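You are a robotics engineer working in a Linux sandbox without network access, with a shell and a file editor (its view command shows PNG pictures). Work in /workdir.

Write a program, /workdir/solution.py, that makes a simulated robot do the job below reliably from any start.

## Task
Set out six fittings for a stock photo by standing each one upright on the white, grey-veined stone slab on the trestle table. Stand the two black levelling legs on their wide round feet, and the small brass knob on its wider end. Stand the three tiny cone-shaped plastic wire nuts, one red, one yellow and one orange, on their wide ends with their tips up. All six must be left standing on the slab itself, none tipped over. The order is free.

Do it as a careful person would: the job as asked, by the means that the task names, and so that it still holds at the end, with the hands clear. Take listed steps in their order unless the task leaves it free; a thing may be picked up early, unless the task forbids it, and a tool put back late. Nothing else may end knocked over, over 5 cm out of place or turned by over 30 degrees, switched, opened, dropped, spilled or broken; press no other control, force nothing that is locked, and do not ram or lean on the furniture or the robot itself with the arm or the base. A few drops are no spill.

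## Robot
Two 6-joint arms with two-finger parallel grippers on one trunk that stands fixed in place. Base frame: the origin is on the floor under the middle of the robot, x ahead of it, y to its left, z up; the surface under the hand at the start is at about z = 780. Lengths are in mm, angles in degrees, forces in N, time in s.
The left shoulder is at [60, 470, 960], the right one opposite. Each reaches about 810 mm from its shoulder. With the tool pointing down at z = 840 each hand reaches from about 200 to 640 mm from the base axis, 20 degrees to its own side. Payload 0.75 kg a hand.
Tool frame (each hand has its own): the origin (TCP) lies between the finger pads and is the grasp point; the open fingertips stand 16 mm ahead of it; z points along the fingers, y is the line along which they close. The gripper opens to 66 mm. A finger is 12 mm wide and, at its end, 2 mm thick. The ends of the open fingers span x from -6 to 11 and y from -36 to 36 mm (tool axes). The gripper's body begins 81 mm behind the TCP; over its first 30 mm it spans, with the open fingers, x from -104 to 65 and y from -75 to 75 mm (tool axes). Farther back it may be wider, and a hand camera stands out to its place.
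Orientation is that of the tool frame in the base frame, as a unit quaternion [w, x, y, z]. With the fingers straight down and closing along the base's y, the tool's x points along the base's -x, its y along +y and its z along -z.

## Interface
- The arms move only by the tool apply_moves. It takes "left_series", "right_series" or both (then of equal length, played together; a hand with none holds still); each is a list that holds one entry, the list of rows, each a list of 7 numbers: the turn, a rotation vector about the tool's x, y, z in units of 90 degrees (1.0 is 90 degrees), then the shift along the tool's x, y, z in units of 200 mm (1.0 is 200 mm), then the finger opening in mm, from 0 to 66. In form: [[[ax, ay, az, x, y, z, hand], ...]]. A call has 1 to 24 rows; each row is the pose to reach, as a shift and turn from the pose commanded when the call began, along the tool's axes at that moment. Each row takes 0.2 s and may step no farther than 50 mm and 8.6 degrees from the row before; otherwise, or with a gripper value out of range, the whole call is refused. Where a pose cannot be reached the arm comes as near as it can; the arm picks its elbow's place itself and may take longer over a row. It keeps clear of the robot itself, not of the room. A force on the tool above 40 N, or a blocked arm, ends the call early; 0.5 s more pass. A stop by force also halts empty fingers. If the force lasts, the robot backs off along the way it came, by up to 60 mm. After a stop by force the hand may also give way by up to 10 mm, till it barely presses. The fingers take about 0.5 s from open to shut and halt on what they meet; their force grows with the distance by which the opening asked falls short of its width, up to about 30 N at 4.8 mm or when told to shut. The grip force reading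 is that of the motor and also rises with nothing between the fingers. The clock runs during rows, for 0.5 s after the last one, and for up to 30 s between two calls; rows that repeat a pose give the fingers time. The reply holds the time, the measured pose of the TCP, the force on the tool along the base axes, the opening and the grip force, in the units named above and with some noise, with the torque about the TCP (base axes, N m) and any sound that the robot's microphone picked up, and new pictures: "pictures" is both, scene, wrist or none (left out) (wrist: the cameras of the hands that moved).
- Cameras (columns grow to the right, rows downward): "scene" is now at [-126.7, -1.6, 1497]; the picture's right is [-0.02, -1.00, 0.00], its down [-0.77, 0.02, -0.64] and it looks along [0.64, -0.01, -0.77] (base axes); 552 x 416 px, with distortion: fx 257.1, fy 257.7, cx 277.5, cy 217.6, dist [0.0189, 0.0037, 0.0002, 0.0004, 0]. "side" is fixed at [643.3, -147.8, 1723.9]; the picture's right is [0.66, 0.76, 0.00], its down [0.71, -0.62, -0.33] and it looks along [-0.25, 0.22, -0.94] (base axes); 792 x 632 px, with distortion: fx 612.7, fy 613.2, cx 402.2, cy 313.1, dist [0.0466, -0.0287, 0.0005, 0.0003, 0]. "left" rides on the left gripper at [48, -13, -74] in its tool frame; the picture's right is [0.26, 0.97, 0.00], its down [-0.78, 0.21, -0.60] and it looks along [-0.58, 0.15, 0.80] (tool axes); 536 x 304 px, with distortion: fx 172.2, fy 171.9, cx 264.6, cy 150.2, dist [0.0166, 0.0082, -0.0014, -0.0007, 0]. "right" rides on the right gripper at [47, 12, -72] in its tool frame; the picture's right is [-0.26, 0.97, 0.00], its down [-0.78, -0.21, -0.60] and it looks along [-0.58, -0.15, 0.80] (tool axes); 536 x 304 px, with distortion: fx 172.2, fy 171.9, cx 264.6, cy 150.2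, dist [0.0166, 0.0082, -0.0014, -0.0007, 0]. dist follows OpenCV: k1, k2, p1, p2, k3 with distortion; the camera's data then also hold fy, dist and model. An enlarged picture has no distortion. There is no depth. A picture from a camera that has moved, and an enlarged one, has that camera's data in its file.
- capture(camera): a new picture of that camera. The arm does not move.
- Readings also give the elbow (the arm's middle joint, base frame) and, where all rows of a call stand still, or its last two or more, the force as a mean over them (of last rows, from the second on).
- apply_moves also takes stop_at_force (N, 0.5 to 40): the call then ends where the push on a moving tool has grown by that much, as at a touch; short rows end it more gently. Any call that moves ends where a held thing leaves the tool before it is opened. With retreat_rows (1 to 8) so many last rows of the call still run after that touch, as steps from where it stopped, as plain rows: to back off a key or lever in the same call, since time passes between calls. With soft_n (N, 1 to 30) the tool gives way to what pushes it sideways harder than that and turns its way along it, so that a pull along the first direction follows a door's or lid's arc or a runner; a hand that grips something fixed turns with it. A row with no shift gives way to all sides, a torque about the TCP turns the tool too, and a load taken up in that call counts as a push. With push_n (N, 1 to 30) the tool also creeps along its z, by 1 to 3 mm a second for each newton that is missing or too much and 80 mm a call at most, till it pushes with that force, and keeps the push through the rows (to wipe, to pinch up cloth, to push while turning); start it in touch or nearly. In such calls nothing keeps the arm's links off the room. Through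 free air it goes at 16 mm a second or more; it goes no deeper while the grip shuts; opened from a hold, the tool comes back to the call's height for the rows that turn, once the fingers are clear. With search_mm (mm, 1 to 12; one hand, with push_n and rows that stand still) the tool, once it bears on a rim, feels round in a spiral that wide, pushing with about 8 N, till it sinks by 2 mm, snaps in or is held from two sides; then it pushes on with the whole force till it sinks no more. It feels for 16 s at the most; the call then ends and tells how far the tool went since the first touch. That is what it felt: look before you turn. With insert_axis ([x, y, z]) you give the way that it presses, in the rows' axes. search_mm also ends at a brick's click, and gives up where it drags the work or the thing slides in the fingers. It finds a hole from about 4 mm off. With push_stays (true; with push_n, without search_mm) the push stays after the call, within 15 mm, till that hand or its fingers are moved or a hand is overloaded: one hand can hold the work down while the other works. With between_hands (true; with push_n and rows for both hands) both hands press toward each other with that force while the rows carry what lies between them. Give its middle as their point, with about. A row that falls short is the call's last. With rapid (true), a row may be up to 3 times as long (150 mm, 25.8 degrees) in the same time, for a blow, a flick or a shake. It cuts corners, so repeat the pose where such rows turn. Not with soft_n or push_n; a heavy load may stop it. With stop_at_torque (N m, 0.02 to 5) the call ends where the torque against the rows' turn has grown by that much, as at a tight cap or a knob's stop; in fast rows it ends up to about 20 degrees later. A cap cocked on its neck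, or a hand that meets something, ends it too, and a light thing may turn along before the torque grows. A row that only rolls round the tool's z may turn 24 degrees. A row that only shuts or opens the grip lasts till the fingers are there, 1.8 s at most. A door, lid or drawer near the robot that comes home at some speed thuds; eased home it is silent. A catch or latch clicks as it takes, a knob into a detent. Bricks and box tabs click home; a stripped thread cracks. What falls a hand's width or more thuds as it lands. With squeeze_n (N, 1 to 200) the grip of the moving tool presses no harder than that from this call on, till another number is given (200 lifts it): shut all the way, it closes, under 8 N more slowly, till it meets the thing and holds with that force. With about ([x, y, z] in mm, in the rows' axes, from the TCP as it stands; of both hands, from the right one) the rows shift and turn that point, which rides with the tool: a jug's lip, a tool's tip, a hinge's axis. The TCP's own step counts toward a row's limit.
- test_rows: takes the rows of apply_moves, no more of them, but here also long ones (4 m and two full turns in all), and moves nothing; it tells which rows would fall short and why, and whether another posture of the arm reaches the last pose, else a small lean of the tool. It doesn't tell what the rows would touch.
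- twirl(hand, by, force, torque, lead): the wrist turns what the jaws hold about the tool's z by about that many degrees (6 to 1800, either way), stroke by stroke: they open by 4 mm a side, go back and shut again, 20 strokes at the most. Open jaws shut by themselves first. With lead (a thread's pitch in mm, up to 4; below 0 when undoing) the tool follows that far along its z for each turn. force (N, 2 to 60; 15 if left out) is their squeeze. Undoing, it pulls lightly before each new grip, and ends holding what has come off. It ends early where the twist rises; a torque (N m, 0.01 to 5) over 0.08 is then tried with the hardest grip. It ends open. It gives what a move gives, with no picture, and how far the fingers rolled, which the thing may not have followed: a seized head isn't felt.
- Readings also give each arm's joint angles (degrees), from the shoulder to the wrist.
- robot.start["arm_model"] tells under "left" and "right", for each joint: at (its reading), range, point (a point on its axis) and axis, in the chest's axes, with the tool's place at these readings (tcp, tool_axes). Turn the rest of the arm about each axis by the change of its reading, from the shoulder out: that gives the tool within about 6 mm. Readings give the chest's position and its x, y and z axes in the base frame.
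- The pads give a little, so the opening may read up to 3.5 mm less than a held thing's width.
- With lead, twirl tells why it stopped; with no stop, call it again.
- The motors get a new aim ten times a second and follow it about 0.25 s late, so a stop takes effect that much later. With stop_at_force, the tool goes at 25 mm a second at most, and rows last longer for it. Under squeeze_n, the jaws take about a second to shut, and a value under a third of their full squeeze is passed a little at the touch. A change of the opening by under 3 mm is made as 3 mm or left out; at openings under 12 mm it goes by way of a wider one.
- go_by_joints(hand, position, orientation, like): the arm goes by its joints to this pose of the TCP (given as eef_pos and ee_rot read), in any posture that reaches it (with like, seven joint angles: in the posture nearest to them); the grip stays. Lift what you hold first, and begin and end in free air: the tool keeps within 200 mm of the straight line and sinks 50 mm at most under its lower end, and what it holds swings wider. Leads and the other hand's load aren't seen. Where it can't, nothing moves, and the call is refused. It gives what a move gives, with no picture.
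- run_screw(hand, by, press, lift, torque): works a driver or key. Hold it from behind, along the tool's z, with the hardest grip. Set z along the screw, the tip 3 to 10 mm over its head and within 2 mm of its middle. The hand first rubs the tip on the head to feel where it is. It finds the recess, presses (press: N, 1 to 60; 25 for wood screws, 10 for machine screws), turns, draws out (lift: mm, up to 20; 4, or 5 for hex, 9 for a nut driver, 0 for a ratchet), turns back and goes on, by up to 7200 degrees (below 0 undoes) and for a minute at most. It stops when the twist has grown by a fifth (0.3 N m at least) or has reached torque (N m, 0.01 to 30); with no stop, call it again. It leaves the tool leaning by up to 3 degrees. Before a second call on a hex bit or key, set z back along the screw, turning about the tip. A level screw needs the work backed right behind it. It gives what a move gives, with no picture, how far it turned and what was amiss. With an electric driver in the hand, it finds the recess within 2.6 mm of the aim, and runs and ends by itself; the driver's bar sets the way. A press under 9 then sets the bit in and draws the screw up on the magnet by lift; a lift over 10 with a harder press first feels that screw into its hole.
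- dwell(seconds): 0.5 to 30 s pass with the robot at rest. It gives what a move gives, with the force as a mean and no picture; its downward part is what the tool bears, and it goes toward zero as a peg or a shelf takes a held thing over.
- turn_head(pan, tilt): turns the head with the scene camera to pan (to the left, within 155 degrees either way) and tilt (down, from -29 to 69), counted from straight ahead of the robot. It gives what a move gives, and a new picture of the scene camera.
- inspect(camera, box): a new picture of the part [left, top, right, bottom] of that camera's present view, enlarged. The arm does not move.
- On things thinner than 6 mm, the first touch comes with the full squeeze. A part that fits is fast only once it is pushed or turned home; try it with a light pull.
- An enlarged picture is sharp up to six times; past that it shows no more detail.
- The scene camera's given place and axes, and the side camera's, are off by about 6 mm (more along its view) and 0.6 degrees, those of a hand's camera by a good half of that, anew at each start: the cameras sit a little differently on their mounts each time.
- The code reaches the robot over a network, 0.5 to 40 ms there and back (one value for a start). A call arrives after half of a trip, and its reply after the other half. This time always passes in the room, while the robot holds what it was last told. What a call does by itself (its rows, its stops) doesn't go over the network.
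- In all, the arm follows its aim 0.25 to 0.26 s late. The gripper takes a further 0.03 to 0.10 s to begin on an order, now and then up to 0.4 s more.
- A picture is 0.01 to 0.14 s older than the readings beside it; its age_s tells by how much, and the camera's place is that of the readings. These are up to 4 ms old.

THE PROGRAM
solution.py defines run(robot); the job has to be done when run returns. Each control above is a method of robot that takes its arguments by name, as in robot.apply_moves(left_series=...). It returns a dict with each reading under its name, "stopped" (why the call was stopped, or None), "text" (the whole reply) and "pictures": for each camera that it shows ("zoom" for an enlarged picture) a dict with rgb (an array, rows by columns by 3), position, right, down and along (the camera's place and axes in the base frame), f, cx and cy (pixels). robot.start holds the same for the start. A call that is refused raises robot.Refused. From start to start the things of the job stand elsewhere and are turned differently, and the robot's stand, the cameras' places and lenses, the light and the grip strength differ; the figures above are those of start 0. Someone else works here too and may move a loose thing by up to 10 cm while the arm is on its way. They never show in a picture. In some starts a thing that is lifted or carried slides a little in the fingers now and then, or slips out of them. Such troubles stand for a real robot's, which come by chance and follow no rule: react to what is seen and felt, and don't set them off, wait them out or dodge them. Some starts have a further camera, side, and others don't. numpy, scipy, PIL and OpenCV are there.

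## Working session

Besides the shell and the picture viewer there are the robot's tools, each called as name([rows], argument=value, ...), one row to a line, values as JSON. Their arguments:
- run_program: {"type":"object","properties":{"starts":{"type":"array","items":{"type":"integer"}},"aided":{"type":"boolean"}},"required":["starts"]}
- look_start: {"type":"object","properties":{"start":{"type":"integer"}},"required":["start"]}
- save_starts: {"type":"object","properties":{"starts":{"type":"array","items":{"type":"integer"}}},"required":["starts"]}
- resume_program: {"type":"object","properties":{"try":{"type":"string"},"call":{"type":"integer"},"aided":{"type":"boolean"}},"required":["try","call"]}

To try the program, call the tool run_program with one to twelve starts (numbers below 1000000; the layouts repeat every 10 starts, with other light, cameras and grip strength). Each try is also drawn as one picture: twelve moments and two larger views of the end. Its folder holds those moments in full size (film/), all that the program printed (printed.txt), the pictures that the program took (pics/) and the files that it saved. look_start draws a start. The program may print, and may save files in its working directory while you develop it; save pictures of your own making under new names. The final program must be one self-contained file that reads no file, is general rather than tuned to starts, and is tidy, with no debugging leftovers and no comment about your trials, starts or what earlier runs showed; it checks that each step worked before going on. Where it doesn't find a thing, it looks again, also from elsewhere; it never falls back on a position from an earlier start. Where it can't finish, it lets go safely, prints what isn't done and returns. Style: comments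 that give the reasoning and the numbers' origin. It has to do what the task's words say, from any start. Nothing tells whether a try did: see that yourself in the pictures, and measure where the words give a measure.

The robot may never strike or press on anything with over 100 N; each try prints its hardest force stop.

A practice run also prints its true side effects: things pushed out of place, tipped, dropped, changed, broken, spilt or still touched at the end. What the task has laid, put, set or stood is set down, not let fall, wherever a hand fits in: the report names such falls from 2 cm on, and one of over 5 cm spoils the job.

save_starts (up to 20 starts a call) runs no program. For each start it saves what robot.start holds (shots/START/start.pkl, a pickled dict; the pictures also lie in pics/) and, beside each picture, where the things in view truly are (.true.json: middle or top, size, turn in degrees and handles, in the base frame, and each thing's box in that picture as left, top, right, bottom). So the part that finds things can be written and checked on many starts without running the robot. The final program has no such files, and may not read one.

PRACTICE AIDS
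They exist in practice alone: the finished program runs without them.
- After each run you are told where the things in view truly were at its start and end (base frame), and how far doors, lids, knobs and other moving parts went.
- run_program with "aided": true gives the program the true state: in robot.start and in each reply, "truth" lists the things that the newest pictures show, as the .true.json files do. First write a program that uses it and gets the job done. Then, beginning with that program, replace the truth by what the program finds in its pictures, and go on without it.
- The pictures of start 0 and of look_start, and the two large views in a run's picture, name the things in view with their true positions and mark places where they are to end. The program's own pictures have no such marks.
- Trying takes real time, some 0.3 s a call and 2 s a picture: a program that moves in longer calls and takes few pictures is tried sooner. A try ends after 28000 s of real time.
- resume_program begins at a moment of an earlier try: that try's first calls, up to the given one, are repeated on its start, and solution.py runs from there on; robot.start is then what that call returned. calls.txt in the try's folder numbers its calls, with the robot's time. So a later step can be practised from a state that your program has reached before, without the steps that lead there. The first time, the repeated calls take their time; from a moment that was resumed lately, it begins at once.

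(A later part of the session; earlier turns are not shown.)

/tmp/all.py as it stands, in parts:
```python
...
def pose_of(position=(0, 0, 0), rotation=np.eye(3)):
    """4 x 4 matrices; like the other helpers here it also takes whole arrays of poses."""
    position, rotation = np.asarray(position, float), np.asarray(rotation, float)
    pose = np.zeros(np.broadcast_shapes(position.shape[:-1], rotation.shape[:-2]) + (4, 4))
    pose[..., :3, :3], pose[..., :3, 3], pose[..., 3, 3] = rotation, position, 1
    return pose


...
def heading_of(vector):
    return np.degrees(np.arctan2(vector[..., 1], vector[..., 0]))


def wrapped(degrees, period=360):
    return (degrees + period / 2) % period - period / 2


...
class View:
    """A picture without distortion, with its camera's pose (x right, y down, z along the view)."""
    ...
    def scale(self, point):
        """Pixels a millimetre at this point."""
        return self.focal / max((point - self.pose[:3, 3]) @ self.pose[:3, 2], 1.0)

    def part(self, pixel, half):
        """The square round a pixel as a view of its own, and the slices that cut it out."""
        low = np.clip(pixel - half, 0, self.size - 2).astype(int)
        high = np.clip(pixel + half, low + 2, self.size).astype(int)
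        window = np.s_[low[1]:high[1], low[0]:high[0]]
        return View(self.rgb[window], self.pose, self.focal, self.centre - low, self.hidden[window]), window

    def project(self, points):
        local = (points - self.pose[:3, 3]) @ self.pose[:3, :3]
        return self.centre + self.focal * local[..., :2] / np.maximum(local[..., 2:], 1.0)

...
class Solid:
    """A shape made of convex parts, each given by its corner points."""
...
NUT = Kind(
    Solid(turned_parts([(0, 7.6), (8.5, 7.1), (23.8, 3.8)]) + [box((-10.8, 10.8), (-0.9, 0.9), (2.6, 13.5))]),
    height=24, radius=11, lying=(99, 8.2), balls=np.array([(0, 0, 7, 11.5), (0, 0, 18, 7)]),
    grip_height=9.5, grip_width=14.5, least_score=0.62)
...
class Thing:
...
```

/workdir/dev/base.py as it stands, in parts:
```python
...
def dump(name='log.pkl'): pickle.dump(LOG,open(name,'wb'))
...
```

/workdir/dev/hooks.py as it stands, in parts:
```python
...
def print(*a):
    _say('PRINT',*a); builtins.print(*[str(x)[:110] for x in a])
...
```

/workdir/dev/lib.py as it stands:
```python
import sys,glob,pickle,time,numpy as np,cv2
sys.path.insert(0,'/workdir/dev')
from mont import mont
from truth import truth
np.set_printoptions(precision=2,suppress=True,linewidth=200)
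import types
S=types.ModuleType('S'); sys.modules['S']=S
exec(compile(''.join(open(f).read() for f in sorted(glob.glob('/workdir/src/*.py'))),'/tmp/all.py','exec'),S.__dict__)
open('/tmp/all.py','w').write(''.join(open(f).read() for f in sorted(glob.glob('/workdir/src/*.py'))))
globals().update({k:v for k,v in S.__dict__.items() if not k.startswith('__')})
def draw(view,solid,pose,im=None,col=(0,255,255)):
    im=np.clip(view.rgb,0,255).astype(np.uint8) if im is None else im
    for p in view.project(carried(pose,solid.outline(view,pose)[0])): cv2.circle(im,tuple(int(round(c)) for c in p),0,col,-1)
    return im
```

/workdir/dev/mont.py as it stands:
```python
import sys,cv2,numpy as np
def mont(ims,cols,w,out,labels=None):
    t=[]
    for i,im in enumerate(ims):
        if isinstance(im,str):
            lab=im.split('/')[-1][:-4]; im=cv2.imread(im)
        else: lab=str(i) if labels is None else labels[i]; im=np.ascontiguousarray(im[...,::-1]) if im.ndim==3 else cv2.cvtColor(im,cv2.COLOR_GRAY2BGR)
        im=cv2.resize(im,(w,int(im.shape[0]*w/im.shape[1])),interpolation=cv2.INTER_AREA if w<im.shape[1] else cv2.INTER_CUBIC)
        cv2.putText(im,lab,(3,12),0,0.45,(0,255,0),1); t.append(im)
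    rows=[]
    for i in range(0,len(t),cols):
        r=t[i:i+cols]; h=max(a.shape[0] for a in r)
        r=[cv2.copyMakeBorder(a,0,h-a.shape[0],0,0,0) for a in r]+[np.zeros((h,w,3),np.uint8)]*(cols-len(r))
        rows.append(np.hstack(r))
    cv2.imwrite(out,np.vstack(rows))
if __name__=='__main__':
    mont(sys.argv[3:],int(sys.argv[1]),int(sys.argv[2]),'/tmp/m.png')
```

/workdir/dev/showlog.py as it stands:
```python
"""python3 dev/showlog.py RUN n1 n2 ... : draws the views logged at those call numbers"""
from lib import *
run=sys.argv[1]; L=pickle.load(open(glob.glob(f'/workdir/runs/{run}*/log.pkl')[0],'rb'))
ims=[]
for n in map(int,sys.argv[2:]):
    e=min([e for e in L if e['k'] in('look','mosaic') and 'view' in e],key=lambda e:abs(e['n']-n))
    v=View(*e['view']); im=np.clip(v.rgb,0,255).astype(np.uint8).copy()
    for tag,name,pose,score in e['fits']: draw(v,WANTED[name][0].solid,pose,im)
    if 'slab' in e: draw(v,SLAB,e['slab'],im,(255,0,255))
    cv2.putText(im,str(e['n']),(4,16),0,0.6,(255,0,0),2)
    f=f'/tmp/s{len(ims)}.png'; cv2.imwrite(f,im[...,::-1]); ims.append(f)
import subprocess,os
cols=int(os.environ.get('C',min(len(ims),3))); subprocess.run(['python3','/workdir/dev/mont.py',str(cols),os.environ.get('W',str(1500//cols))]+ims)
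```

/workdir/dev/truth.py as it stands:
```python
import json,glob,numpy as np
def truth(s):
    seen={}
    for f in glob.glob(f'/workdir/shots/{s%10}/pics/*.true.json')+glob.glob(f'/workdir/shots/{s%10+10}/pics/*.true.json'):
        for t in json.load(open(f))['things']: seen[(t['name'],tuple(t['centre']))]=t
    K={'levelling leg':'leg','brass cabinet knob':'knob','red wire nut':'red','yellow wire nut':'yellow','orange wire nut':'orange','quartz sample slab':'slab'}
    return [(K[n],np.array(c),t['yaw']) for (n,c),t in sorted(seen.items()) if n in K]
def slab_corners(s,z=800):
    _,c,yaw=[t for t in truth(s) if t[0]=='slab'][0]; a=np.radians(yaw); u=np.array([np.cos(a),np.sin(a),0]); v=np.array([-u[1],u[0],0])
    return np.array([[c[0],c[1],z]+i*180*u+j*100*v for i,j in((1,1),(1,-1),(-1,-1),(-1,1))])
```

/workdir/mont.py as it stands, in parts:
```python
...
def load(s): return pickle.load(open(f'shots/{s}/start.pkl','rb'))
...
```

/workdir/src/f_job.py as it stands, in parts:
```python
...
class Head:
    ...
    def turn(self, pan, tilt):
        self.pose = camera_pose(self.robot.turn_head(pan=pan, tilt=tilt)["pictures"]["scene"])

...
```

run_program(starts=[0,2,3,7,8,9], aided=true)

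```text
start 0: the program ran to its end; ended at 714 s after 563 calls; force stops 0; side effects: none; picture: runs/017_start0/film.png
truly, at the start (base frame, mm): levelling leg middle [432.0, 266.0, 825.0], turned 84.0 degrees; quartz sample slab middle [613.0, 82.0, 790.0], turned -83.0 degrees; levelling leg middle [638.0, 380.0, 825.0], turned -98.0 degrees; brass cabinet knob middle [525.0, -192.0, 794.0], turned -102.0 degrees; red wire nut middle [463.0, 133.0, 792.0], turned 146.0 degrees; yellow wire nut middle [435.0, 20.0, 792.0], turned -162.0 degrees; orange wire nut middle [427.0, -58.0, 792.0], turned 23.0 degrees; magazine slide middle [390.0, 569.0, 816.0], slid to 0.0 (shut 0.0, open 125.0); safety nose middle [519.0, 536.0, 810.0], slid to -0.0 (shut 0.0, open 6.0); strip of brads middle [419.0, 570.0, 810.0], turned 90.0 degrees; magazine catch middle [324.0, 581.0, 816.0], turned to -0.0 degrees (shut 0.0, open 90.0); nailer magazine middle [410.0, 569.0, 795.0], slid to -0.0 (shut 0.0, open 0.0)
truly, at the end (base frame, mm): levelling leg middle [432.0, 266.0, 825.0], turned 84.0 degrees; quartz sample slab middle [613.0, 82.0, 790.0], turned -83.0 degrees; levelling leg middle [638.0, 380.0, 825.0], turned -98.0 degrees; brass cabinet knob middle [525.0, -192.0, 794.0], turned -102.0 degrees; red wire nut middle [491.0, 97.0, 792.0], turned -173.0 degrees; yellow wire nut middle [435.0, 20.0, 792.0], turned -162.0 degrees; orange wire nut middle [427.0, -58.0, 792.0], turned 23.0 degrees; orbit sander battery latch middle [874.0, 121.0, 898.0], turned to 0.0 degrees (shut 0.0, open 22.0); spare strip of brads middle [745.0, 400.0, 782.0], turned -180.0 degrees; orbit sander battery middle [884.0, 176.0, 901.0], turned -100.0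 degrees; safety nose middle [519.0, 536.0, 810.0], slid to -0.0 (shut 0.0, open 6.0)
truly, parts that move: magazine slide slides from 0 (shut) to 125 (open) mm: 0 at the start, 0 to 0 on the way, 0 at the end; safety nose slides from 0 (shut) to 6 (open) mm: -0 at the start, -0 to -0 on the way, -0 at the end; magazine catch turns from 0 (shut) to 90 (open) degrees: -0 at the start, -0 to -0 on the way, -0 at the end; nailer magazine slides from 0 (shut) to 0 (open) mm: -0 at the start, -0 to -0 on the way, -0 at the end; air coupler lock sleeve turns from 0 (shut) to 60 (open) degrees: 0 at the start, 0 to 0 on the way, 0 at the end; nailer trigger slides from 0 (shut) to 6 (open) mm: -0 at the start, -0 to -0 on the way, -0 at the end; orbit sander battery latch turns from 0 (shut) to 22 (open) degrees: 0 at the start, 0 to 0 on the way, 0 at the end

start 2: the program ran to its end; ended at 690 s after 560 calls; force stops 0; side effects: none; picture: runs/017_start2/film.png
truly, at the start (base frame, mm): levelling leg middle [359.0, 257.0, 825.0], turned 26.0 degrees; quartz sample slab middle [640.0, 60.0, 790.0], turned 90.0 degrees; levelling leg middle [422.0, 356.0, 825.0], turned -153.0 degrees; brass cabinet knob middle [457.0, -225.0, 794.0], turned -100.0 degrees; red wire nut middle [513.0, 195.0, 792.0], turned 48.0 degrees; yellow wire nut middle [555.0, -193.0, 792.0], turned 138.0 degrees; orange wire nut middle [335.0, -53.0, 792.0], turned -56.0 degrees
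truly, at the end (base frame, mm): levelling leg middle [359.0, 257.0, 825.0], turned 26.0 degrees; quartz sample slab middle [640.0, 60.0, 790.0], turned 90.0 degrees; levelling leg middle [422.0, 356.0, 825.0], turned -153.0 degrees; brass cabinet knob middle [457.0, -225.0, 794.0], turned -100.0 degrees; red wire nut middle [530.0, 176.0, 792.0], turned 6.0 degrees; yellow wire nut middle [555.0, -193.0, 792.0], turned 138.0 degrees; orange wire nut middle [335.0, -54.0, 792.0], turned -52.0 degrees
truly, parts that move: magazine slide slides from 0 (shut) to 125 (open) mm: 0 at the start, 0 to 0 on the way, 0 at the end; safety nose slides from 0 (shut) to 6 (open) mm: -0 at the start, -0 to -0 on the way, -0 at the end; magazine catch turns from 0 (shut) to 90 (open) degrees: -0 at the start, -0 to -0 on the way, -0 at the end; nailer magazine slides from 0 (shut) to 0 (open) mm: -0 at the start, -0 to -0 on the way, -0 at the end; air coupler lock sleeve turns from 0 (shut) to 60 (open) degrees: 0 at the start, 0 to 0 on the way, 0 at the end; nailer trigger slides from 0 (shut) to 6 (open) mm: -0 at the start, -0 to -0 on the way, -0 at the end; orbit sander battery latch turns from 0 (shut) to 22 (open) degrees: 0 at the start, 0 to 0 on the way, 0 at the end

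start 3: the program ran to its end; ended at 709 s after 541 calls; force stops 0; side effects: none; picture: runs/017_start3/film.png
truly, at the start (base frame, mm): levelling leg middle [434.0, 77.0, 825.0], turned 59.0 degrees; quartz sample slab middle [663.0, 97.0, 790.0], turned 92.0 degrees; levelling leg middle [419.0, 275.0, 825.0], turned 160.0 degrees; brass cabinet knob middle [563.0, -219.0, 794.0], turned 3.0 degrees; red wire nut middle [325.0, 38.0, 792.0], turned -16.0 degrees; yellow wire nut middle [438.0, -120.0, 792.0], turned 13.0 degrees; orange wire nut middle [324.0, -103.0, 792.0], turned -116.0 degrees; safety nose middle [519.0, 536.0, 810.0], slid to -0.0 (shut 0.0, open 6.0); spare strip of brads middle [700.0, 350.0, 782.0], turned -180.0 degrees; magazine slide middle [390.0, 569.0, 816.0], slid to 0.0 (shut 0.0, open 125.0); strip of brads middle [419.0, 570.0, 810.0], turned 90.0 degrees; nailer magazine middle [409.0, 569.0, 795.0], slid to -0.0 (shut 0.0, open 0.0); magazine catch middle [324.0, 581.0, 816.0], turned to -0.0 degrees (shut 0.0, open 90.0)
truly, at the end (base frame, mm): levelling leg middle [434.0, 77.0, 825.0], turned 59.0 degrees; quartz sample slab middle [663.0, 97.0, 790.0], turned 92.0 degrees; levelling leg middle [419.0, 275.0, 825.0], turned 160.0 degrees; brass cabinet knob middle [563.0, -219.0, 794.0], turned 3.0 degrees; red wire nut middle [325.0, 38.0, 792.0], turned -16.0 degrees; yellow wire nut middle [483.0, -120.0, 792.0], turned -93.0 degrees; orange wire nut middle [324.0, -103.0, 792.0], turned -116.0 degrees; magazine slide middle [390.0, 569.0, 816.0], slid to 0.0 (shut 0.0, open 125.0); strip of brads middle [419.0, 570.0, 810.0], turned 90.0 degrees; magazine catch middle [324.0,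 581.0, 816.0], turned to -0.0 degrees (shut 0.0, open 90.0); air hose coupler middle [348.0, 700.0, 854.0], turned -90.0 degrees; air coupler lock sleeve middle [348.0, 700.0, 853.0], turned to 0.0 degrees (shut 0.0, open 60.0); safety nose middle [519.0, 536.0, 810.0], slid to -0.0 (shut 0.0, open 6.0); nailer magazine middle [409.0, 569.0, 795.0], slid to -0.0 (shut 0.0, open 0.0); nailer trigger middle [466.0, 660.0, 809.0], slid to -0.0 (shut 0.0, open 6.0); brad nailer middle [439.0, 638.0, 808.0], turned -90.0 degrees
truly, parts that move: safety nose slides from 0 (shut) to 6 (open) mm: -0 at the start, -0 to -0 on the way, -0 at the end; magazine slide slides from 0 (shut) to 125 (open) mm: 0 at the start, 0 to 0 on the way, 0 at the end; nailer magazine slides from 0 (shut) to 0 (open) mm: -0 at the start, -0 to -0 on the way, -0 at the end; magazine catch turns from 0 (shut) to 90 (open) degrees: -0 at the start, -0 to -0 on the way, -0 at the end; air coupler lock sleeve turns from 0 (shut) to 60 (open) degrees: 0 at the start, 0 to 0 on the way, 0 at the end; nailer trigger slides from 0 (shut) to 6 (open) mm: -0 at the start, -0 to -0 on the way, -0 at the end

start 7: the program ran to its end; ended at 722 s after 548 calls; force stops 0; side effects: none; picture: runs/017_start7/film.png
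truly, at the start (base frame, mm): levelling leg middle [372.0, 230.0, 825.0], turned 49.0 degrees; quartz sample slab middle [588.0, 97.0, 790.0], turned 85.0 degrees; levelling leg middle [438.0, 455.0, 825.0], turned 107.0 degrees; brass cabinet knob middle [554.0, -188.0, 794.0], turned 157.0 degrees; red wire nut middle [422.0, 120.0, 792.0], turned 16.0 degrees; yellow wire nut middle [449.0, -143.0, 792.0], turned 28.0 degrees; orange wire nut middle [324.0, 71.0, 792.0], turned -176.0 degrees; magazine slide middle [390.0, 569.0, 816.0], slid to 0.0 (shut 0.0, open 125.0); safety nose middle [519.0, 536.0, 810.0], slid to -0.0 (shut 0.0, open 6.0); magazine catch middle [324.0, 581.0, 816.0], turned to -0.0 degrees (shut 0.0, open 90.0); nailer magazine middle [409.0, 569.0, 795.0], slid to -0.0 (shut 0.0, open 0.0); spare strip of brads middle [652.0, 400.0, 782.0], turned -180.0 degrees
truly, at the end (base frame, mm): levelling leg middle [372.0, 230.0, 825.0], turned 49.0 degrees; quartz sample slab middle [588.0, 97.0, 790.0], turned 85.0 degrees; levelling leg middle [438.0, 455.0, 825.0], turned 107.0 degrees; brass cabinet knob middle [554.0, -188.0, 794.0], turned 157.0 degrees; red wire nut middle [422.0, 120.0, 792.0], turned 16.0 degrees; yellow wire nut middle [457.0, -106.0, 792.0], turned 32.0 degrees; orange wire nut middle [324.0, 71.0, 792.0], turned -176.0 degrees; magazine slide middle [390.0, 569.0, 816.0], slid to 0.0 (shut 0.0, open 125.0); magazine catch middle [324.0, 581.0, 816.0], turned to -0.0 degrees (shut 0.0, open 90.0); air hose coupler middle [348.0, 700.0, 854.0], turned -90.0 degrees; air coupler lock sleeve middle [348.0, 700.0, 853.0], turned to 0.0 degrees (shut 0.0, open 60.0); safety nose middle [519.0, 536.0, 810.0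], slid to -0.0 (shut 0.0, open 6.0); nailer magazine middle [409.0, 569.0, 795.0], slid to -0.0 (shut 0.0, open 0.0); nailer trigger middle [466.0, 660.0, 809.0], slid to -0.0 (shut 0.0, open 6.0); brad nailer middle [439.0, 638.0, 808.0], turned -90.0 degrees; filled maple panel middle [852.0, -100.0, 789.0], turned 87.0 degrees
truly, parts that move: magazine slide slides from 0 (shut) to 125 (open) mm: 0 at the start, 0 to 0 on the way, 0 at the end; safety nose slides from 0 (shut) to 6 (open) mm: -0 at the start, -0 to -0 on the way, -0 at the end; magazine catch turns from 0 (shut) to 90 (open) degrees: -0 at the start, -0 to -0 on the way, -0 at the end; nailer magazine slides from 0 (shut) to 0 (open) mm: -0 at the start, -0 to -0 on the way, -0 at the end; air coupler lock sleeve turns from 0 (shut) to 60 (open) degrees: 0 at the start, 0 to 0 on the way, 0 at the end; nailer trigger slides from 0 (shut) to 6 (open) mm: -0 at the start, -0 to -0 on the way, -0 at the end

start 8: the program ran to its end; ended at 697 s after 526 calls; force stops 0; side effects: none; picture: runs/017_start8/film.png
truly, at the start (base frame, mm): levelling leg middle [366.0, 64.0, 825.0], turned 76.0 degrees; quartz sample slab middle [661.0, -86.0, 790.0], turned 84.0 degrees; levelling leg middle [476.0, 187.0, 825.0], turned -98.0 degrees; brass cabinet knob middle [536.0, -375.0, 794.0], turned -108.0 degrees; red wire nut middle [469.0, -261.0, 792.0], turned 137.0 degrees; yellow wire nut middle [490.0, -359.0, 792.0], turned 148.0 degrees; orange wire nut middle [345.0, -185.0, 792.0], turned 163.0 degrees
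truly, at the end (base frame, mm): levelling leg middle [366.0, 64.0, 825.0], turned 76.0 degrees; quartz sample slab middle [661.0, -86.0, 790.0], turned 84.0 degrees; levelling leg middle [476.0, 187.0, 825.0], turned -98.0 degrees; brass cabinet knob middle [536.0, -375.0, 794.0], turned -108.0 degrees; red wire nut middle [469.0, -261.0, 792.0], turned 137.0 degrees; yellow wire nut middle [503.0, -351.0, 792.0], turned 140.0 degrees; orange wire nut middle [355.0, -170.0, 792.0], turned 86.0 degrees; air hose coupler middle [348.0, 550.0, 854.0], turned -90.0 degrees; air coupler lock sleeve middle [348.0, 550.0, 853.0], turned to 0.0 degrees (shut 0.0, open 60.0); nailer trigger middle [466.0, 510.0, 809.0], slid to -0.0 (shut 0.0, open 6.0); brad nailer middle [439.0, 488.0, 808.0], turned -90.0 degrees; magazine slide middle [390.0, 419.0, 816.0], slid to 0.0 (shut 0.0, open 125.0); strip of brads middle [419.0, 420.0, 810.0], turned 90.0 degrees; magazine catch middle [324.0, 431.0, 816.0], turned to -0.0 degrees (shut 0.0, open 90.0); nailer magazine middle [410.0, 419.0, 795.0], slid to -0.0 (shut 0.0, open 0.0)
truly, parts that move: air coupler lock sleeve turns from 0 (shut) to 60 (open) degrees: 0 at the start, 0 to 0 on the way, 0 at the end; nailer trigger slides from 0 (shut) to 6 (open) mm: -0 at the start, -0 to -0 on the way, -0 at the end; magazine slide slides from 0 (shut) to 125 (open) mm: 0 at the start, 0 to 0 on the way, 0 at the end; magazine catch turns from 0 (shut) to 90 (open) degrees: -0 at the start, -0 to -0 on the way, -0 at the end; nailer magazine slides from 0 (shut) to 0 (open) mm: -0 at the start, -0 to -0 on the way, -0 at the end; safety nose slides from 0 (shut) to 6 (open) mm: -0 at the start, -0 to -0 on the way, -0 at the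 end; orbit sander battery latch turns from 0 (shut) to 22 (open) degrees: 0 at the start, 0 to 0 on the way, 0 at the end

start 9: the program ran to its end; ended at 708 s after 525 calls; force stops 0; side effects: none; picture: runs/017_start9/film.png
truly, at the start (base frame, mm): levelling leg middle [410.0, 333.0, 825.0], turned 145.0 degrees; quartz sample slab middle [573.0, 150.0, 790.0], turned 90.0 degrees; levelling leg middle [336.0, 485.0, 825.0], turned 174.0 degrees; brass cabinet knob middle [404.0, -115.0, 794.0], turned 179.0 degrees; red wire nut middle [325.0, 176.0, 792.0], turned -108.0 degrees; yellow wire nut middle [438.0, -20.0, 792.0], turned 74.0 degrees; orange wire nut middle [356.0, -90.0, 792.0], turned -83.0 degrees; spare strip of brads middle [633.0, 450.0, 782.0], turned -180.0 degrees; safety nose middle [519.0, 586.0, 810.0], slid to -0.0 (shut 0.0, open 6.0); magazine slide middle [390.0, 619.0, 816.0], slid to 0.0 (shut 0.0, open 125.0); strip of brads middle [419.0, 620.0, 810.0], turned 90.0 degrees; nailer magazine middle [410.0, 619.0, 795.0], slid to -0.0 (shut 0.0, open 0.0); magazine catch middle [324.0, 631.0, 816.0], turned to -0.0 degrees (shut 0.0, open 90.0); nailer trigger middle [466.0, 710.0, 809.0], slid to -0.0 (shut 0.0, open 6.0)
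truly, at the end (base frame, mm): levelling leg middle [410.0, 333.0, 825.0], turned 145.0 degrees; quartz sample slab middle [573.0, 150.0, 790.0], turned 90.0 degrees; levelling leg middle [336.0, 485.0, 825.0], turned 174.0 degrees; brass cabinet knob middle [404.0, -115.0, 794.0], turned 179.0 degrees; red wire nut middle [325.0, 176.0, 792.0], turned -108.0 degrees; yellow wire nut middle [438.0, -20.0, 792.0], turned 74.0 degrees; orange wire nut middle [375.0, -56.0, 792.0], turned -77.0 degrees; magazine slide middle [390.0, 619.0, 816.0], slid to 0.0 (shut 0.0, open 125.0); strip of brads middle [419.0, 620.0, 810.0], turned 90.0 degrees; safety nose middle [519.0, 586.0, 810.0], slid to -0.0 (shut 0.0, open 6.0); magazine catch middle [324.0, 631.0, 816.0], turned to -0.0 degrees (shut 0.0, open 90.0); nailer magazine middle [410.0, 619.0, 795.0], slid to -0.0 (shut 0.0, open 0.0); air hose coupler middle [348.0, 750.0, 854.0], turned -90.0 degrees; air coupler lock sleeve middle [348.0, 750.0, 853.0], turned to 0.0 degrees (shut 0.0, open 60.0); nailer trigger middle [466.0, 710.0, 809.0], slid to -0.0 (shut 0.0, open 6.0); brad nailer middle [439.0, 688.0, 808.0], turned -90.0 degrees
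truly, parts that move: safety nose slides from 0 (shut) to 6 (open) mm: -0 at the start, -0 to -0 on the way, -0 at the end; magazine slide slides from 0 (shut) to 125 (open) mm: 0 at the start, 0 to 0 on the way, 0 at the end; nailer magazine slides from 0 (shut) to 0 (open) mm: -0 at the start, -0 to -0 on the way, -0 at the end; magazine catch turns from 0 (shut) to 90 (open) degrees: -0 at the start, -0 to -0 on the way, -0 at the end; nailer trigger slides from 0 (shut) to 6 (open) mm: -0 at the start, -0 to -0 on the way, -0 at the end; air coupler lock sleeve turns from 0 (shut) to 60 (open) degrees: 0 at the start, 0 to 0 on the way, 0 at the end
```

```bash
cd /workdir; for s in 0 2 3 7 8 9; do echo == $s $(grep -c EXP runs/017_start$s/log.txt); grep -E "FAIL" runs/017_start$s/log.txt | cut -c1-170; done
```

```text
== 0 27
== 2 27
[512|637s] EXP sq 5 lean 34 c 2.5 FAIL the fingers do not get round the red wire nut
[557|687s] EXP sq 15 lean 8 c 2.5 FAIL the fingers do not get round the orange wire nut
== 3 27
[108|126s] EXP sq 9 lean 20 c 2.5 wing -83 rise 0.4 w 10.7 F 7.4 at [0.0, 0.3, 0.4] FAIL stopped in row 5 (right hand): the held thing left
== 7 27
[415|541s] EXP sq 9 lean 8 c 4.5 FAIL the fingers do not get round the yellow wire nut
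[451|586s] EXP sq 5 lean 20 c 2.5 FAIL stopped in row 3 (right hand): the held thing left
== 8 28
[65|69s] EXP sq 5 lean 34 c 2.5 FAIL the yellow wire nut is no longer before the finger
[74|79s] EXP sq 15 lean 34 c 2.5 FAIL the yellow wire nut is no longer before the finger
[284|362s] EXP sq 5 lean 34 c 1.0 wing 66 rise 1.1 w 12.6 F 3.8 at [1.4, -0.8, -0.2] FAIL the yellow wire nut is not where it was
== 9 27
[416|561s] EXP sq 15 lean 20 c 1.0 FAIL stopped in row 2 (right hand): the held thing left
```

```bash
cd /workdir; cat > /tmp/e.py <<'E'
import re,glob,sys,numpy as np,collections
rows=[]
for f in sorted(glob.glob(f'runs/{sys.argv[1]}*/log.txt')):
    for l in open(f):
        m=re.search(r'EXP sq (\d+) lean (\d+) c ([\d.]+) wing (-?\d+) rise (-?[\d.]+) w ([\d.]+) F ([\d.]+) at (\[.*?\]) w2 ([\d.]+) carry (\[.*?\]) tilt ([\d.]+)',l)
        if m:
            g=m.groups(); rows.append([*map(float,g[:7]),*eval(g[7]),float(g[8]),*eval(g[9]),float(g[10])])
R=np.array(rows); names='sq lean c wing rise w F ax ay az w2 cx cy cz tilt'.split()
print(len(R))
for col in (0,1,2):
    for v in np.unique(R[:,col]):
        r=R[R[:,col]==v]; d=r[:,5]-r[:,10]; c=np.linalg.norm(r[:,[11,13]],axis=1)
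        print(names[col],v,len(r),'rise %.2f max %.1f'%(r[:,4].mean(),r[:,4].max()),'w %.1f min %.1f'%(r[:,5].mean(),r[:,5].min()),'F %.1f'%r[:,6].mean(),'dw %.2f max %.1f'%(d.mean(),d.max()),'carry %.1f max %.1f'%(c.mean(),c.max()),'tilt %.1f max %.1f'%(r[:,14].mean(),r[:,14].max()))
c=np.linalg.norm(R[:,[11,13]],axis=1)
np.set_printoptions(suppress=True,linewidth=200,precision=1)
print(names); print(R[(c>3)|(R[:,5]-R[:,10]>0.6)|(R[:,4]>1.8)|(R[:,14]>6)])
E
python3 /tmp/e.py 017; for a in "3 108" "7 451" "9 416" "8 284" "2 512" "2 557" "7 415"; do set -- $a; echo == $a; grep -B7 -A3 -E "^\[$2\|.*FAIL" runs/017_start$1/log.txt | cut -c1-175; done
```

```text
154
sq 5.0 51 rise 0.46 max 1.6 w 11.5 min 10.2 F 6.8 dw 0.00 max 0.2 carry 1.2 max 5.6 tilt 1.9 max 6.5
sq 9.0 52 rise 0.42 max 2.3 w 11.4 min 10.4 F 8.9 dw 0.02 max 0.4 carry 1.3 max 7.1 tilt 1.8 max 6.9
sq 15.0 51 rise 0.29 max 1.1 w 11.2 min 10.0 F 13.7 dw 0.02 max 0.2 carry 1.3 max 6.9 tilt 1.8 max 7.6
lean 8.0 52 rise 0.26 max 1.6 w 11.4 min 10.2 F 9.6 dw 0.00 max 0.2 carry 0.9 max 3.3 tilt 1.7 max 5.0
lean 20.0 51 rise 0.35 max 1.3 w 11.3 min 10.1 F 10.2 dw 0.01 max 0.2 carry 1.2 max 5.2 tilt 1.8 max 7.6
lean 34.0 51 rise 0.56 max 2.3 w 11.5 min 10.0 F 9.6 dw 0.03 max 0.4 carry 1.8 max 7.1 tilt 2.0 max 6.9
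c 1.0 53 rise 0.34 max 1.6 w 12.0 min 11.5 F 9.2 dw 0.02 max 0.4 carry 1.4 max 7.1 tilt 2.0 max 7.6
c 2.5 48 rise 0.40 max 2.3 w 11.5 min 10.7 F 9.3 dw 0.02 max 0.3 carry 1.1 max 5.7 tilt 1.8 max 6.5
c 4.5 53 rise 0.42 max 1.3 w 10.7 min 10.0 F 10.9 dw 0.00 max 0.2 carry 1.3 max 6.9 tilt 1.7 max 6.1
['sq', 'lean', 'c', 'wing', 'rise', 'w', 'F', 'ax', 'ay', 'az', 'w2', 'cx', 'cy', 'cz', 'tilt']
[[  9.    8.    1.   88.    0.4  12.    9.3   0.8   0.5  -0.1  12.    0.7  -0.9  -3.2   5. ]
 [ 15.   34.    4.5 -75.    0.1  10.4  14.1   1.5  -1.9   1.9  10.4  -2.5   0.9   6.4   5.8]
 [  9.   34.    1.  -61.   -0.   12.5   7.8   1.6   1.6   0.9  12.5   1.8  -3.    0.6   6.9]
 [  5.   20.    2.5  71.   -0.1  11.9   6.7  -0.   -0.6  -0.3  11.9   0.1   0.2   0.8   6.5]
 [ 15.   20.    1.  -73.   -0.4  11.5  16.    0.5   0.4  -0.1  11.5   5.1   0.7  -0.9   3. ]
 [ 15.   34.    2.5 -68.    0.7  12.2  13.1   0.9   0.8  -0.5  12.   -2.1  -1.3   3.9   6. ]
 [ 15.   34.    4.5 -83.    0.   10.8  13.8  -0.2  -0.6   0.7  10.8  -1.2   0.4   4.5   2.4]
 [  5.   34.    4.5 -63.    0.7  10.5   8.8   1.7  -0.1   0.3  10.5  -2.3   0.3   5.1   6.1]
 [  9.   34.    2.5 -80.    1.4  11.    9.1   2.9  -1.4   0.7  11.   -1.9   1.    5.4   3. ]
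 [ 15.   20.    1.   83.    0.   11.7  14.1  -0.1  -0.1  -0.1  11.7   0.7   0.1  -2.9   7.6]
 [  5.   34.    1.   66.    1.1  12.6   3.8   1.4  -0.8  -0.2  12.6   1.3   0.9  -3.5   1.9]
 [  9.   34.    4.5  79.    1.1  10.5   9.2  -0.2   0.1   0.7  10.5  -1.7  -1.3   3.7   2. ]
 [  9.   34.    2.5 -74.    2.3  10.7   9.3   1.6   1.    1.6  10.7  -0.4   0.6  -0.2   1.5]
 [  9.   34.    1.   70.    0.3  12.6   7.4  -0.1  -0.2  -1.   12.2  -2.9  -1.5   6.5   3.7]]
== 3 108
[97|110s]   again yel raw [-6.9, 1.0, 4.2] [-6.9, 1.0, 4.2] 0.92 tilt 0.2 TRUE [440.0, -114.0, 792.0] yaw -3.0 tilt 0 z [780.0, 804.0]
[99|114s]   follow [-0.8, 1.9, 1.7] 0.90 miss [0.8, 1.0, 57.8] z 777.9 wing -77
[101|115s]   follow [0.2, 0.1, -0.2] 0.89 miss [-0.1, -2.6, 51.2] z 777.7 wing -79
[103|117s]   follow [0.1, -0.2, -0.3] 0.83 miss [0.9, -2.4, 16.8] z 777.4 wing -82
[105|119s]   follow [0.2, -0.1, -0.2] 0.80 miss [-0.4, 0.8, 0.1] z 777.2 wing -83
[106|123s]   fingers 0 -> 10.7 7.4
[107|125s] STOPPED stopped in row 5 (right hand): the held thing left the tool; the commanded pose is now the measured one
[108|126s] EXP sq 9 lean 20 c 2.5 wing -83 rise 0.4 w 10.7 F 7.4 at [0.0, 0.3, 0.4] FAIL stopped in row 5 (right hand): the held thing left
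[110|129s]   fingers 38 -> 38.0 0.0
[111|129s]   again yel raw [14.6, -10.6, -0.2] [14.6, -10.6, -0.2] 0.93 tilt 0.2 TRUE [455.0, -124.0, 792.0] yaw -37.0 tilt 0 z [780.0, 804.0]
[114|139s]   follow [0.3, 1.4, 1.8] 0.99 miss [-3.5, -0.6, 57.8] z 778.7 wing -69
== 7 451
[439|574s]   follow [0.1, -0.3, 0.1] 0.97 miss [1.7, 0.3, 51.2] z 780.7 wing 54
[441|577s]   follow [1.0, -0.0, -0.5] 0.96 miss [3.2, -0.3, 16.8] z 780.2 wing 55
[443|579s]   follow [-0.0, 0.1, -0.0] 0.95 miss [-2.0, 0.6, 0.7] z 780.1 wing 56
[445|580s]   follow [0.3, -0.0, -0.1] 0.96 miss [-1.5, -0.6, -0.5] z 780.0 wing 56
[447|581s]   follow [0.0, 0.0, 0.0] 0.96 miss [-1.4, -0.7, -0.3] z 780.0 wing 56
[449|582s]   follow [0.0, 0.1, 0.0] 0.96 miss [1.7, -0.8, 0.7] z 780.0 wing 56
[450|585s] STOPPED stopped in row 3 (right hand): the held thing left the tool; the commanded pose is now the measured one
[451|586s] EXP sq 5 lean 20 c 2.5 FAIL stopped in row 3 (right hand): the held thing left
[455|589s]   touch True z 800.5
[456|591s]   fingers 17 -> 17.0 0.1
[457|592s]   fingers 38 -> 38.0 0.0
== 9 416
[403|540s]   fingers 38 -> 37.7 0.2
[405|543s]   again ora raw [-5.0, 3.5, 3.8] [-5.0, 3.5, 3.8] 0.90 tilt 0.1 TRUE [384.0, -68.0, 792.0] yaw -31.0 tilt 0 z [780.0, 804.0]
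[408|552s]   follow [-3.5, 1.1, 0.5] 0.97 miss [-1.8, 4.2, 61.3] z 785.0 wing -52
[410|554s]   follow [0.4, 0.2, -0.4] 0.97 miss [0.7, 1.3, 50.2] z 784.5 wing -52
[412|556s]   follow [0.5, 0.4, -0.3] 0.92 miss [-0.4, 0.6, 15.5] z 784.3 wing -52
[414|558s]   follow [0.4, 0.4, -0.0] 0.89 miss [-0.4, 0.1, -0.3] z 784.2 wing -52
[415|560s] STOPPED stopped in row 2 (right hand): the held thing left the tool; the commanded pose is now the measured one
[416|561s] EXP sq 15 lean 20 c 1.0 FAIL stopped in row 2 (right hand): the held thing left
[418|564s]   fingers 38 -> 38.1 0.1
[419|564s]   again ora raw [-10.3, 11.9, -0.5] [-10.3, 11.9, -0.5] 0.99 tilt 0.4 TRUE [373.0, -56.0, 792.0] yaw -80.0 tilt 0 z [780.0, 804.0]
[421|566s]   follow [-0.4, -0.8, -0.0] 0.98 miss [0.5, 2.0, 59.1] z 784.5 wing -82
== 8 284
[275|346s]   follow [-0.3, 0.2, 0.3] 0.60 miss [0.1, -0.3, -0.7] z 779.8 wing 66
[276|350s]   fingers 0 -> 12.6 3.8
[278|355s]   fingers 0 -> 12.6 3.2
[279|355s]   hold w 12.6 0.83 grip [2.8, 0.2, -3.8] tilt 1.9 low 795.5 F [2.2, 2.3, -1.5] TRUE [501.0, -351.0, 806.0] yaw 139.0 tilt 2 z [794.0, 818.0]
[279|355s] EXP sq 5 lean 34 c 1.0 wing 66 rise 1.1 w 12.6 F 3.8 at [1.4, -0.8, -0.2] w2 12.6 carry [1.3, 0.9, -3.5] tilt 1.9
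[281|358s]   fingers 18 -> 17.5 0.2
[282|359s]   fingers 38 -> 38.4 0.0
[284|362s] EXP sq 5 lean 34 c 1.0 wing 66 rise 1.1 w 12.6 F 3.8 at [1.4, -0.8, -0.2] FAIL the yellow wire nut is not where it was
[286|366s]   fingers 38 -> 38.4 0.0
[291|376s]   fingers 38 -> 38.4 0.0
[292|376s]   again ora raw [-1.2, 2.4, 1.6] [-0.9, 1.2, 1.6] 0.97 tilt 0.3 TRUE [345.0, -185.0, 792.0] yaw 163.0 tilt 0 z [780.0, 804.0]
== 2 512
[500|628s]   follow [-1.2, -0.2, 0.3] 0.99 miss [0.6, -1.4, 58.1] z 779.0 wing -59
[502|629s]   follow [0.1, -0.1, 0.1] 1.00 miss [-1.4, -0.5, 50.9] z 779.1 wing -59
[504|632s]   follow [0.6, 0.6, 0.2] 0.99 miss [-0.2, 1.2, 16.5] z 779.3 wing -56
[506|634s]   follow [-1.4, -0.2, 0.6] 0.93 miss [0.5, -0.8, -2.9] z 779.9 wing -53
[508|635s]   follow [0.7, 0.0, -0.2] 0.94 miss [0.5, -0.8, -1.0] z 779.7 wing -52
[510|636s]   follow [0.2, 0.2, -0.1] 0.95 miss [1.2, 0.1, 1.0] z 779.6 wing -50
[512|637s]   follow [3.1, 1.1, -1.9] 0.95 miss [-2.1, 1.1, 4.2] z 777.8 wing -53
[512|637s] EXP sq 5 lean 34 c 2.5 FAIL the fingers do not get round the red wire nut
[514|640s]   fingers 38 -> 37.8 0.0
[515|640s]   again red raw [0.0, 0.0, 0.3] [0.0, 0.0, 0.3] 0.99 tilt 0.2 TRUE [530.0, 176.0, 792.0] yaw 6.0 tilt 0 z [780.0, 804.0]
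[519|648s]   fingers 38 -> 37.8 0.0
== 2 557
[545|678s]   follow [-0.2, 0.5, 0.6] 0.98 miss [0.5, -0.7, 60.3] z 780.6 wing -70
[547|679s]   follow [0.2, 0.2, 0.2] 0.98 miss [0.2, -0.1, 48.4] z 780.8 wing -69
[549|681s]   follow [0.2, -0.0, -0.6] 0.97 miss [0.9, -1.4, 16.9] z 780.2 wing -69
[551|683s]   follow [0.1, -0.1, -0.4] 0.96 miss [-0.3, -1.3, -0.5] z 779.8 wing -70
[553|684s]   follow [-0.2, -0.2, -0.3] 0.96 miss [-2.1, 0.7, -2.5] z 779.5 wing -70
[555|686s]   follow [0.2, -0.2, 0.2] 0.96 miss [0.7, -0.2, 3.0] z 779.7 wing -70
[557|687s]   follow [0.1, 0.2, 0.2] 0.97 miss [2.9, 0.7, 3.6] z 779.9 wing -70
[557|687s] EXP sq 15 lean 8 c 2.5 FAIL the fingers do not get round the orange wire nut
[559|690s]   fingers 38 -> 38.4 0.0
[560|690s]   again ora raw [-0.0, -0.1, -0.5] [-0.0, -0.1, -0.5] 0.98 tilt 0.1 TRUE [335.0, -54.0, 792.0] yaw -52.0 tilt 0 z [780.0, 804.0]
== 7 415
[403|531s]   follow [-0.4, 0.8, 0.9] 0.96 miss [1.8, -0.8, 61.2] z 781.5 wing -89
[405|532s]   follow [0.3, -0.3, -0.4] 0.96 miss [0.6, -3.0, 51.0] z 781.1 wing 89
[407|535s]   follow [0.7, -0.8, -0.3] 0.94 miss [-0.3, -2.6, 18.1] z 780.8 wing 89
[409|537s]   follow [0.3, -0.2, -0.1] 0.93 miss [0.4, 1.5, -1.2] z 780.7 wing 89
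[411|538s]   follow [0.0, 0.1, -0.2] 0.92 miss [0.5, -1.1, 1.0] z 780.5 wing 88
[413|539s]   follow [-0.2, -0.1, -0.0] 0.93 miss [0.4, -0.8, 2.1] z 780.5 wing 89
[415|541s]   follow [0.3, 0.1, 0.0] 0.92 miss [-1.5, 1.0, -3.5] z 780.5 wing 89
[415|541s] EXP sq 9 lean 8 c 4.5 FAIL the fingers do not get round the yellow wire nut
[417|544s]   fingers 38 -> 37.8 0.0
[418|544s]   again yel raw [0.3, -0.5, -1.1] [0.3, -0.5, -1.1] 0.96 tilt 0.3 TRUE [456.0, -122.0, 792.0] yaw -39.0 tilt 0 z [780.0, 804.0]
[420|547s]   follow [-0.5, -1.8, -0.9] 0.96 miss [0.5, -4.7, 61.6] z 779.5 wing 66
```

```bash
cd /workdir && sed -n '/^\[5[0-9]|/,/^\[80|/p' runs/017_start8/log.txt | head -24 | cut -c1-170; python3 dev/showlog.py 017_start8 61 65 74 275 279 284; cp /tmp/m.png /tmp/m1.png; python3 dev/showlog.py 017_start3 97 101 105
```

```text
[50|47s]   follow [0.0, 0.2, 0.1] 0.95 miss [0.1, -0.0, -1.2] z 780.4 wing 73
[51|50s]   fingers 0 -> 11.2 3.2
[53|56s]   fingers 0 -> 11.2 3.5
[54|56s]   hold w 11.2 0.63 grip [1.7, 0.0, -0.8] tilt 1.1 low 792.4 F [6.0, 2.3, -2.7] TRUE [488.0, -358.0, 805.0] yaw 165.0 tilt 0 z [792.0, 817.0]
[54|56s] EXP sq 5 lean 8 c 4.5 wing 73 rise 0.2 w 11.2 F 3.2 at [0.1, -0.1, -1.0] w2 11.2 carry [1.7, 0.2, 0.2] tilt 1.1
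[56|59s]   fingers 16 -> 16.3 0.1
[57|60s]   fingers 38 -> 38.4 0.0
[59|62s]   again yel raw [0.2, -0.4, 0.2] [0.2, -0.4, 0.2] 0.97 tilt 0.3 TRUE [490.0, -358.0, 792.0] yaw 165.0 tilt 0 z [780.0, 804.0]
[61|66s]   follow [-1.0, 2.4, 0.5] 0.65 miss [1.1, 0.2, 57.4] z 780.3 wing -87
[63|67s]   follow [-0.1, -0.2, 0.2] 0.58 miss [-2.2, 0.3, 50.2] z 780.5 wing -87
[65|69s] EXP sq 5 lean 34 c 2.5 FAIL the yellow wire nut is no longer before the finger
[67|72s]   fingers 38 -> 38.4 0.0
[68|72s]   again yel raw [-0.1, 0.1, -0.1] [-0.1, 0.1, -0.1] 0.63 tilt 0.1 TRUE [490.0, -358.0, 792.0] yaw 165.0 tilt 0 z [780.0, 804.0]
[70|75s]   follow [-0.2, 0.0, 0.6] 0.63 miss [-1.8, -0.8, 59.5] z 780.8 wing 83
[72|76s]   follow [-0.1, 0.0, -0.2] 0.57 miss [-1.6, -0.6, 50.7] z 780.6 wing 83
[74|79s] EXP sq 15 lean 34 c 2.5 FAIL the yellow wire nut is no longer before the finger
[76|82s]   fingers 38 -> 38.4 0.0
[77|82s]   again yel raw [0.8, -0.4, -0.5] [0.8, -0.4, -0.5] 0.66 tilt 0.1 TRUE [490.0, -358.0, 792.0] yaw 165.0 tilt 0 z [780.0, 804.0]
[79|85s]   follow [-0.4, 0.3, 0.7] 0.92 miss [1.4, -0.2, 59.4] z 781.0 wing -71
[81|86s]   follow [-0.1, -0.1, -0.2] 0.90 miss [0.5, -1.3, 50.2] z 780.9 wing -71
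[83|89s]   follow [-0.2, -0.1, -0.4] 0.79 miss [0.9, -1.4, 15.7] z 780.4 wing -71
[85|90s]   follow [0.1, -0.3, -0.3] 0.76 miss [-0.7, 2.3, -0.0] z 780.1 wing -72
[87|92s]   follow [0.1, -0.1, 0.1] 0.78 miss [-0.8, -0.6, 0.8] z 780.2 wing -72
[88|95s]   fingers 0 -> 11.6 13.4
```

View /tmp/m1.png

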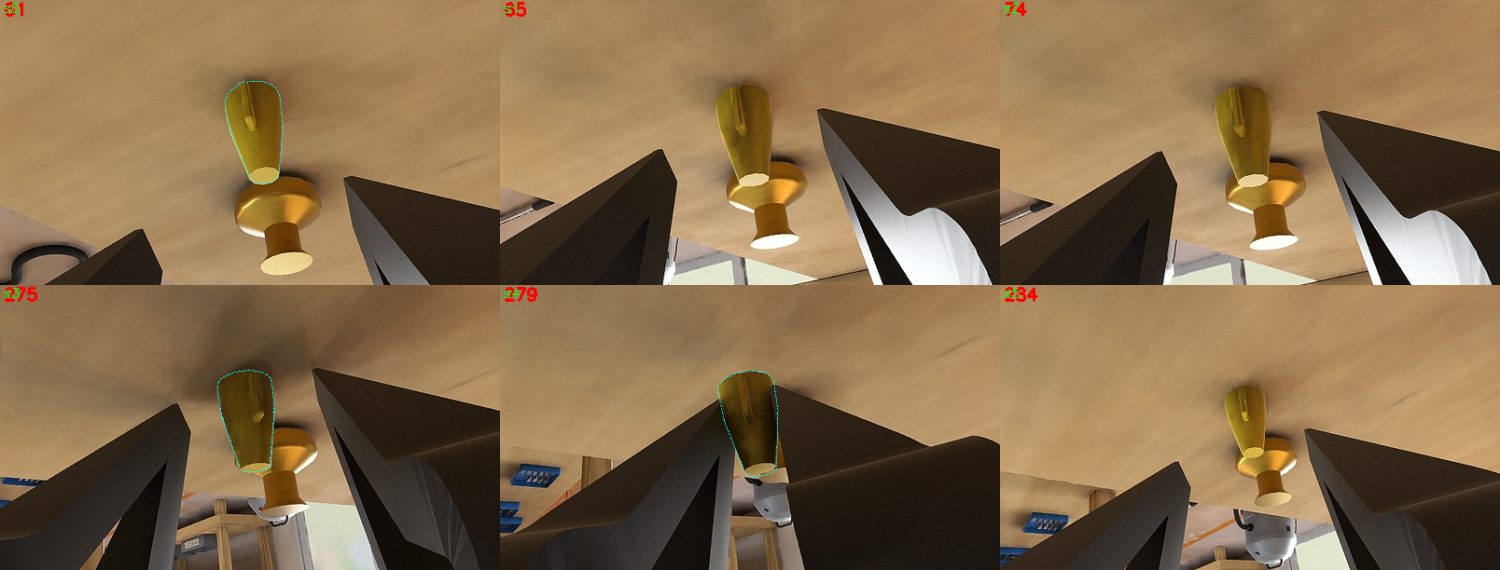

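View /tmp/m.png

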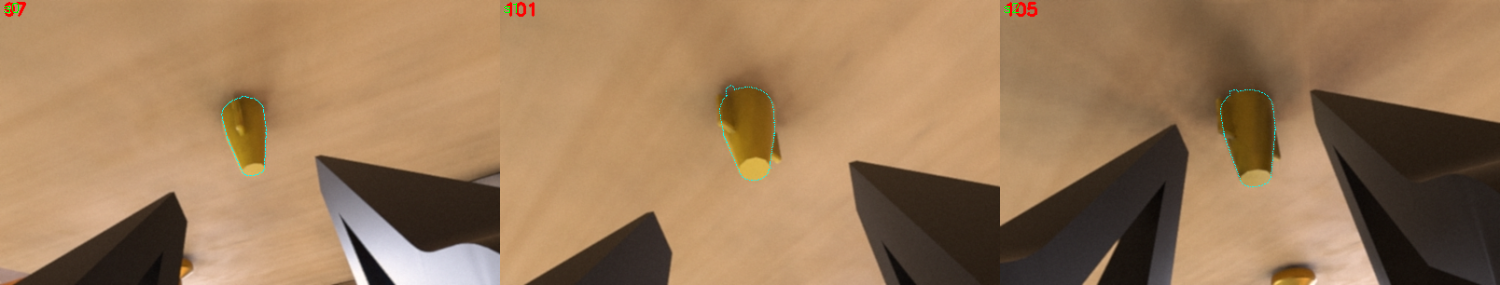

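```bash
cd /workdir && cat > dev/t_wing.py <<'E'
from lib import *
import os
def data():
    if os.path.exists('/tmp/wing.pkl'): return pickle.load(open('/tmp/wing.pkl','rb'))
    D=[]
    for f in sorted(glob.glob('/workdir/runs/009*/log.pkl')+glob.glob('/workdir/runs/011*/log.pkl')+glob.glob('/workdir/runs/01[67]*/log.pkl')):
        rows=[]
        for e in pickle.load(open(f,'rb')):
            if e['k']!='look' or not e['truth']: continue
            for tag,name,pose,score in e['fits']:
                if 'nut' in name and pose[2,2]>0.9 and tag in('again','follow'):
                    T=[t for t in e['truth'] if t['name']==name]
                    if T and T[0]['tilt']<5:
                        v=View(*e['view']); t=Thing(name,pose,score); p,_=v.part(v.project(t.middle),v.scale(t.middle)*34)
                        rows.append(dict(run=f[14:-8],n=e['n'],tag=tag,name=name,pose=pose,score=score,yaw=T[0]['yaw'],wood=e['wood'],arm=e['pose'],view=(p.rgb.astype(np.uint8),p.pose,p.focal,p.centre,p.hidden)))
        D+=rows[::1 if '009' in f or '011' in f else 3]
    pickle.dump(D,open('/tmp/wing.pkl','wb')); return D
if __name__=='__main__':
    D=data(); print(len(D))
    for tag in ('again','follow'):
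        d=[x for x in D if x['tag']==tag]
        err=np.array([wrapped(heading_of(x['pose'][:3,0])-x['yaw'],180) for x in d]); rel=np.array([wrapped(x['yaw']-heading_of(x['view'][1][:3,3]-x['pose'][:3,3]),180) for x in d])
        for lo in range(0,90,15):
            e=abs(err[(abs(rel)>=lo)&(abs(rel)<lo+15)]); print(tag,lo,len(e),np.percentile(e,[50,90,100]).round() if len(e) else '')
    rng=np.random.default_rng(0); ims=[]
    for k in rng.permutation(len(D))[:24]:
        x=D[k]; v=View(*x['view']); p,_=v.part(v.project(Thing(x['name'],x['pose']).middle),v.scale(x['pose'][:3,3])*17); z=240/p.size[0]
        im=cv2.resize(p.rgb,None,fx=z,fy=z,interpolation=cv2.INTER_CUBIC); big=View(im,p.pose,p.focal*z,(p.centre+.5)*z-.5)
        im=cv2.resize(draw(big,Solid([NUT.solid.points[NUT.solid.parts[-1]]]),pose_of(x['pose'][:3,3],turn(2,x['yaw']))),(240,240)); ims.append(im)
    mont(ims,6,240,'/tmp/m.png')
E
cd dev && python3 t_wing.py
```

```text
662
again 0 120 [ 1.  7. 30.]
again 15 32 [ 1.  3. 34.]
again 30 13 [ 1. 28. 39.]
again 45 5 [3. 3. 4.]
again 60 3 [0. 0. 0.]
again 75 1 [0. 0. 0.]
follow 0 239 [ 1.  6. 41.]
follow 15 151 [ 1. 13. 35.]
follow 30 81 [ 1.  3. 26.]
follow 45 10 [ 2.  7. 26.]
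follow 60 7 [2. 2. 2.]
follow 75 0 
```

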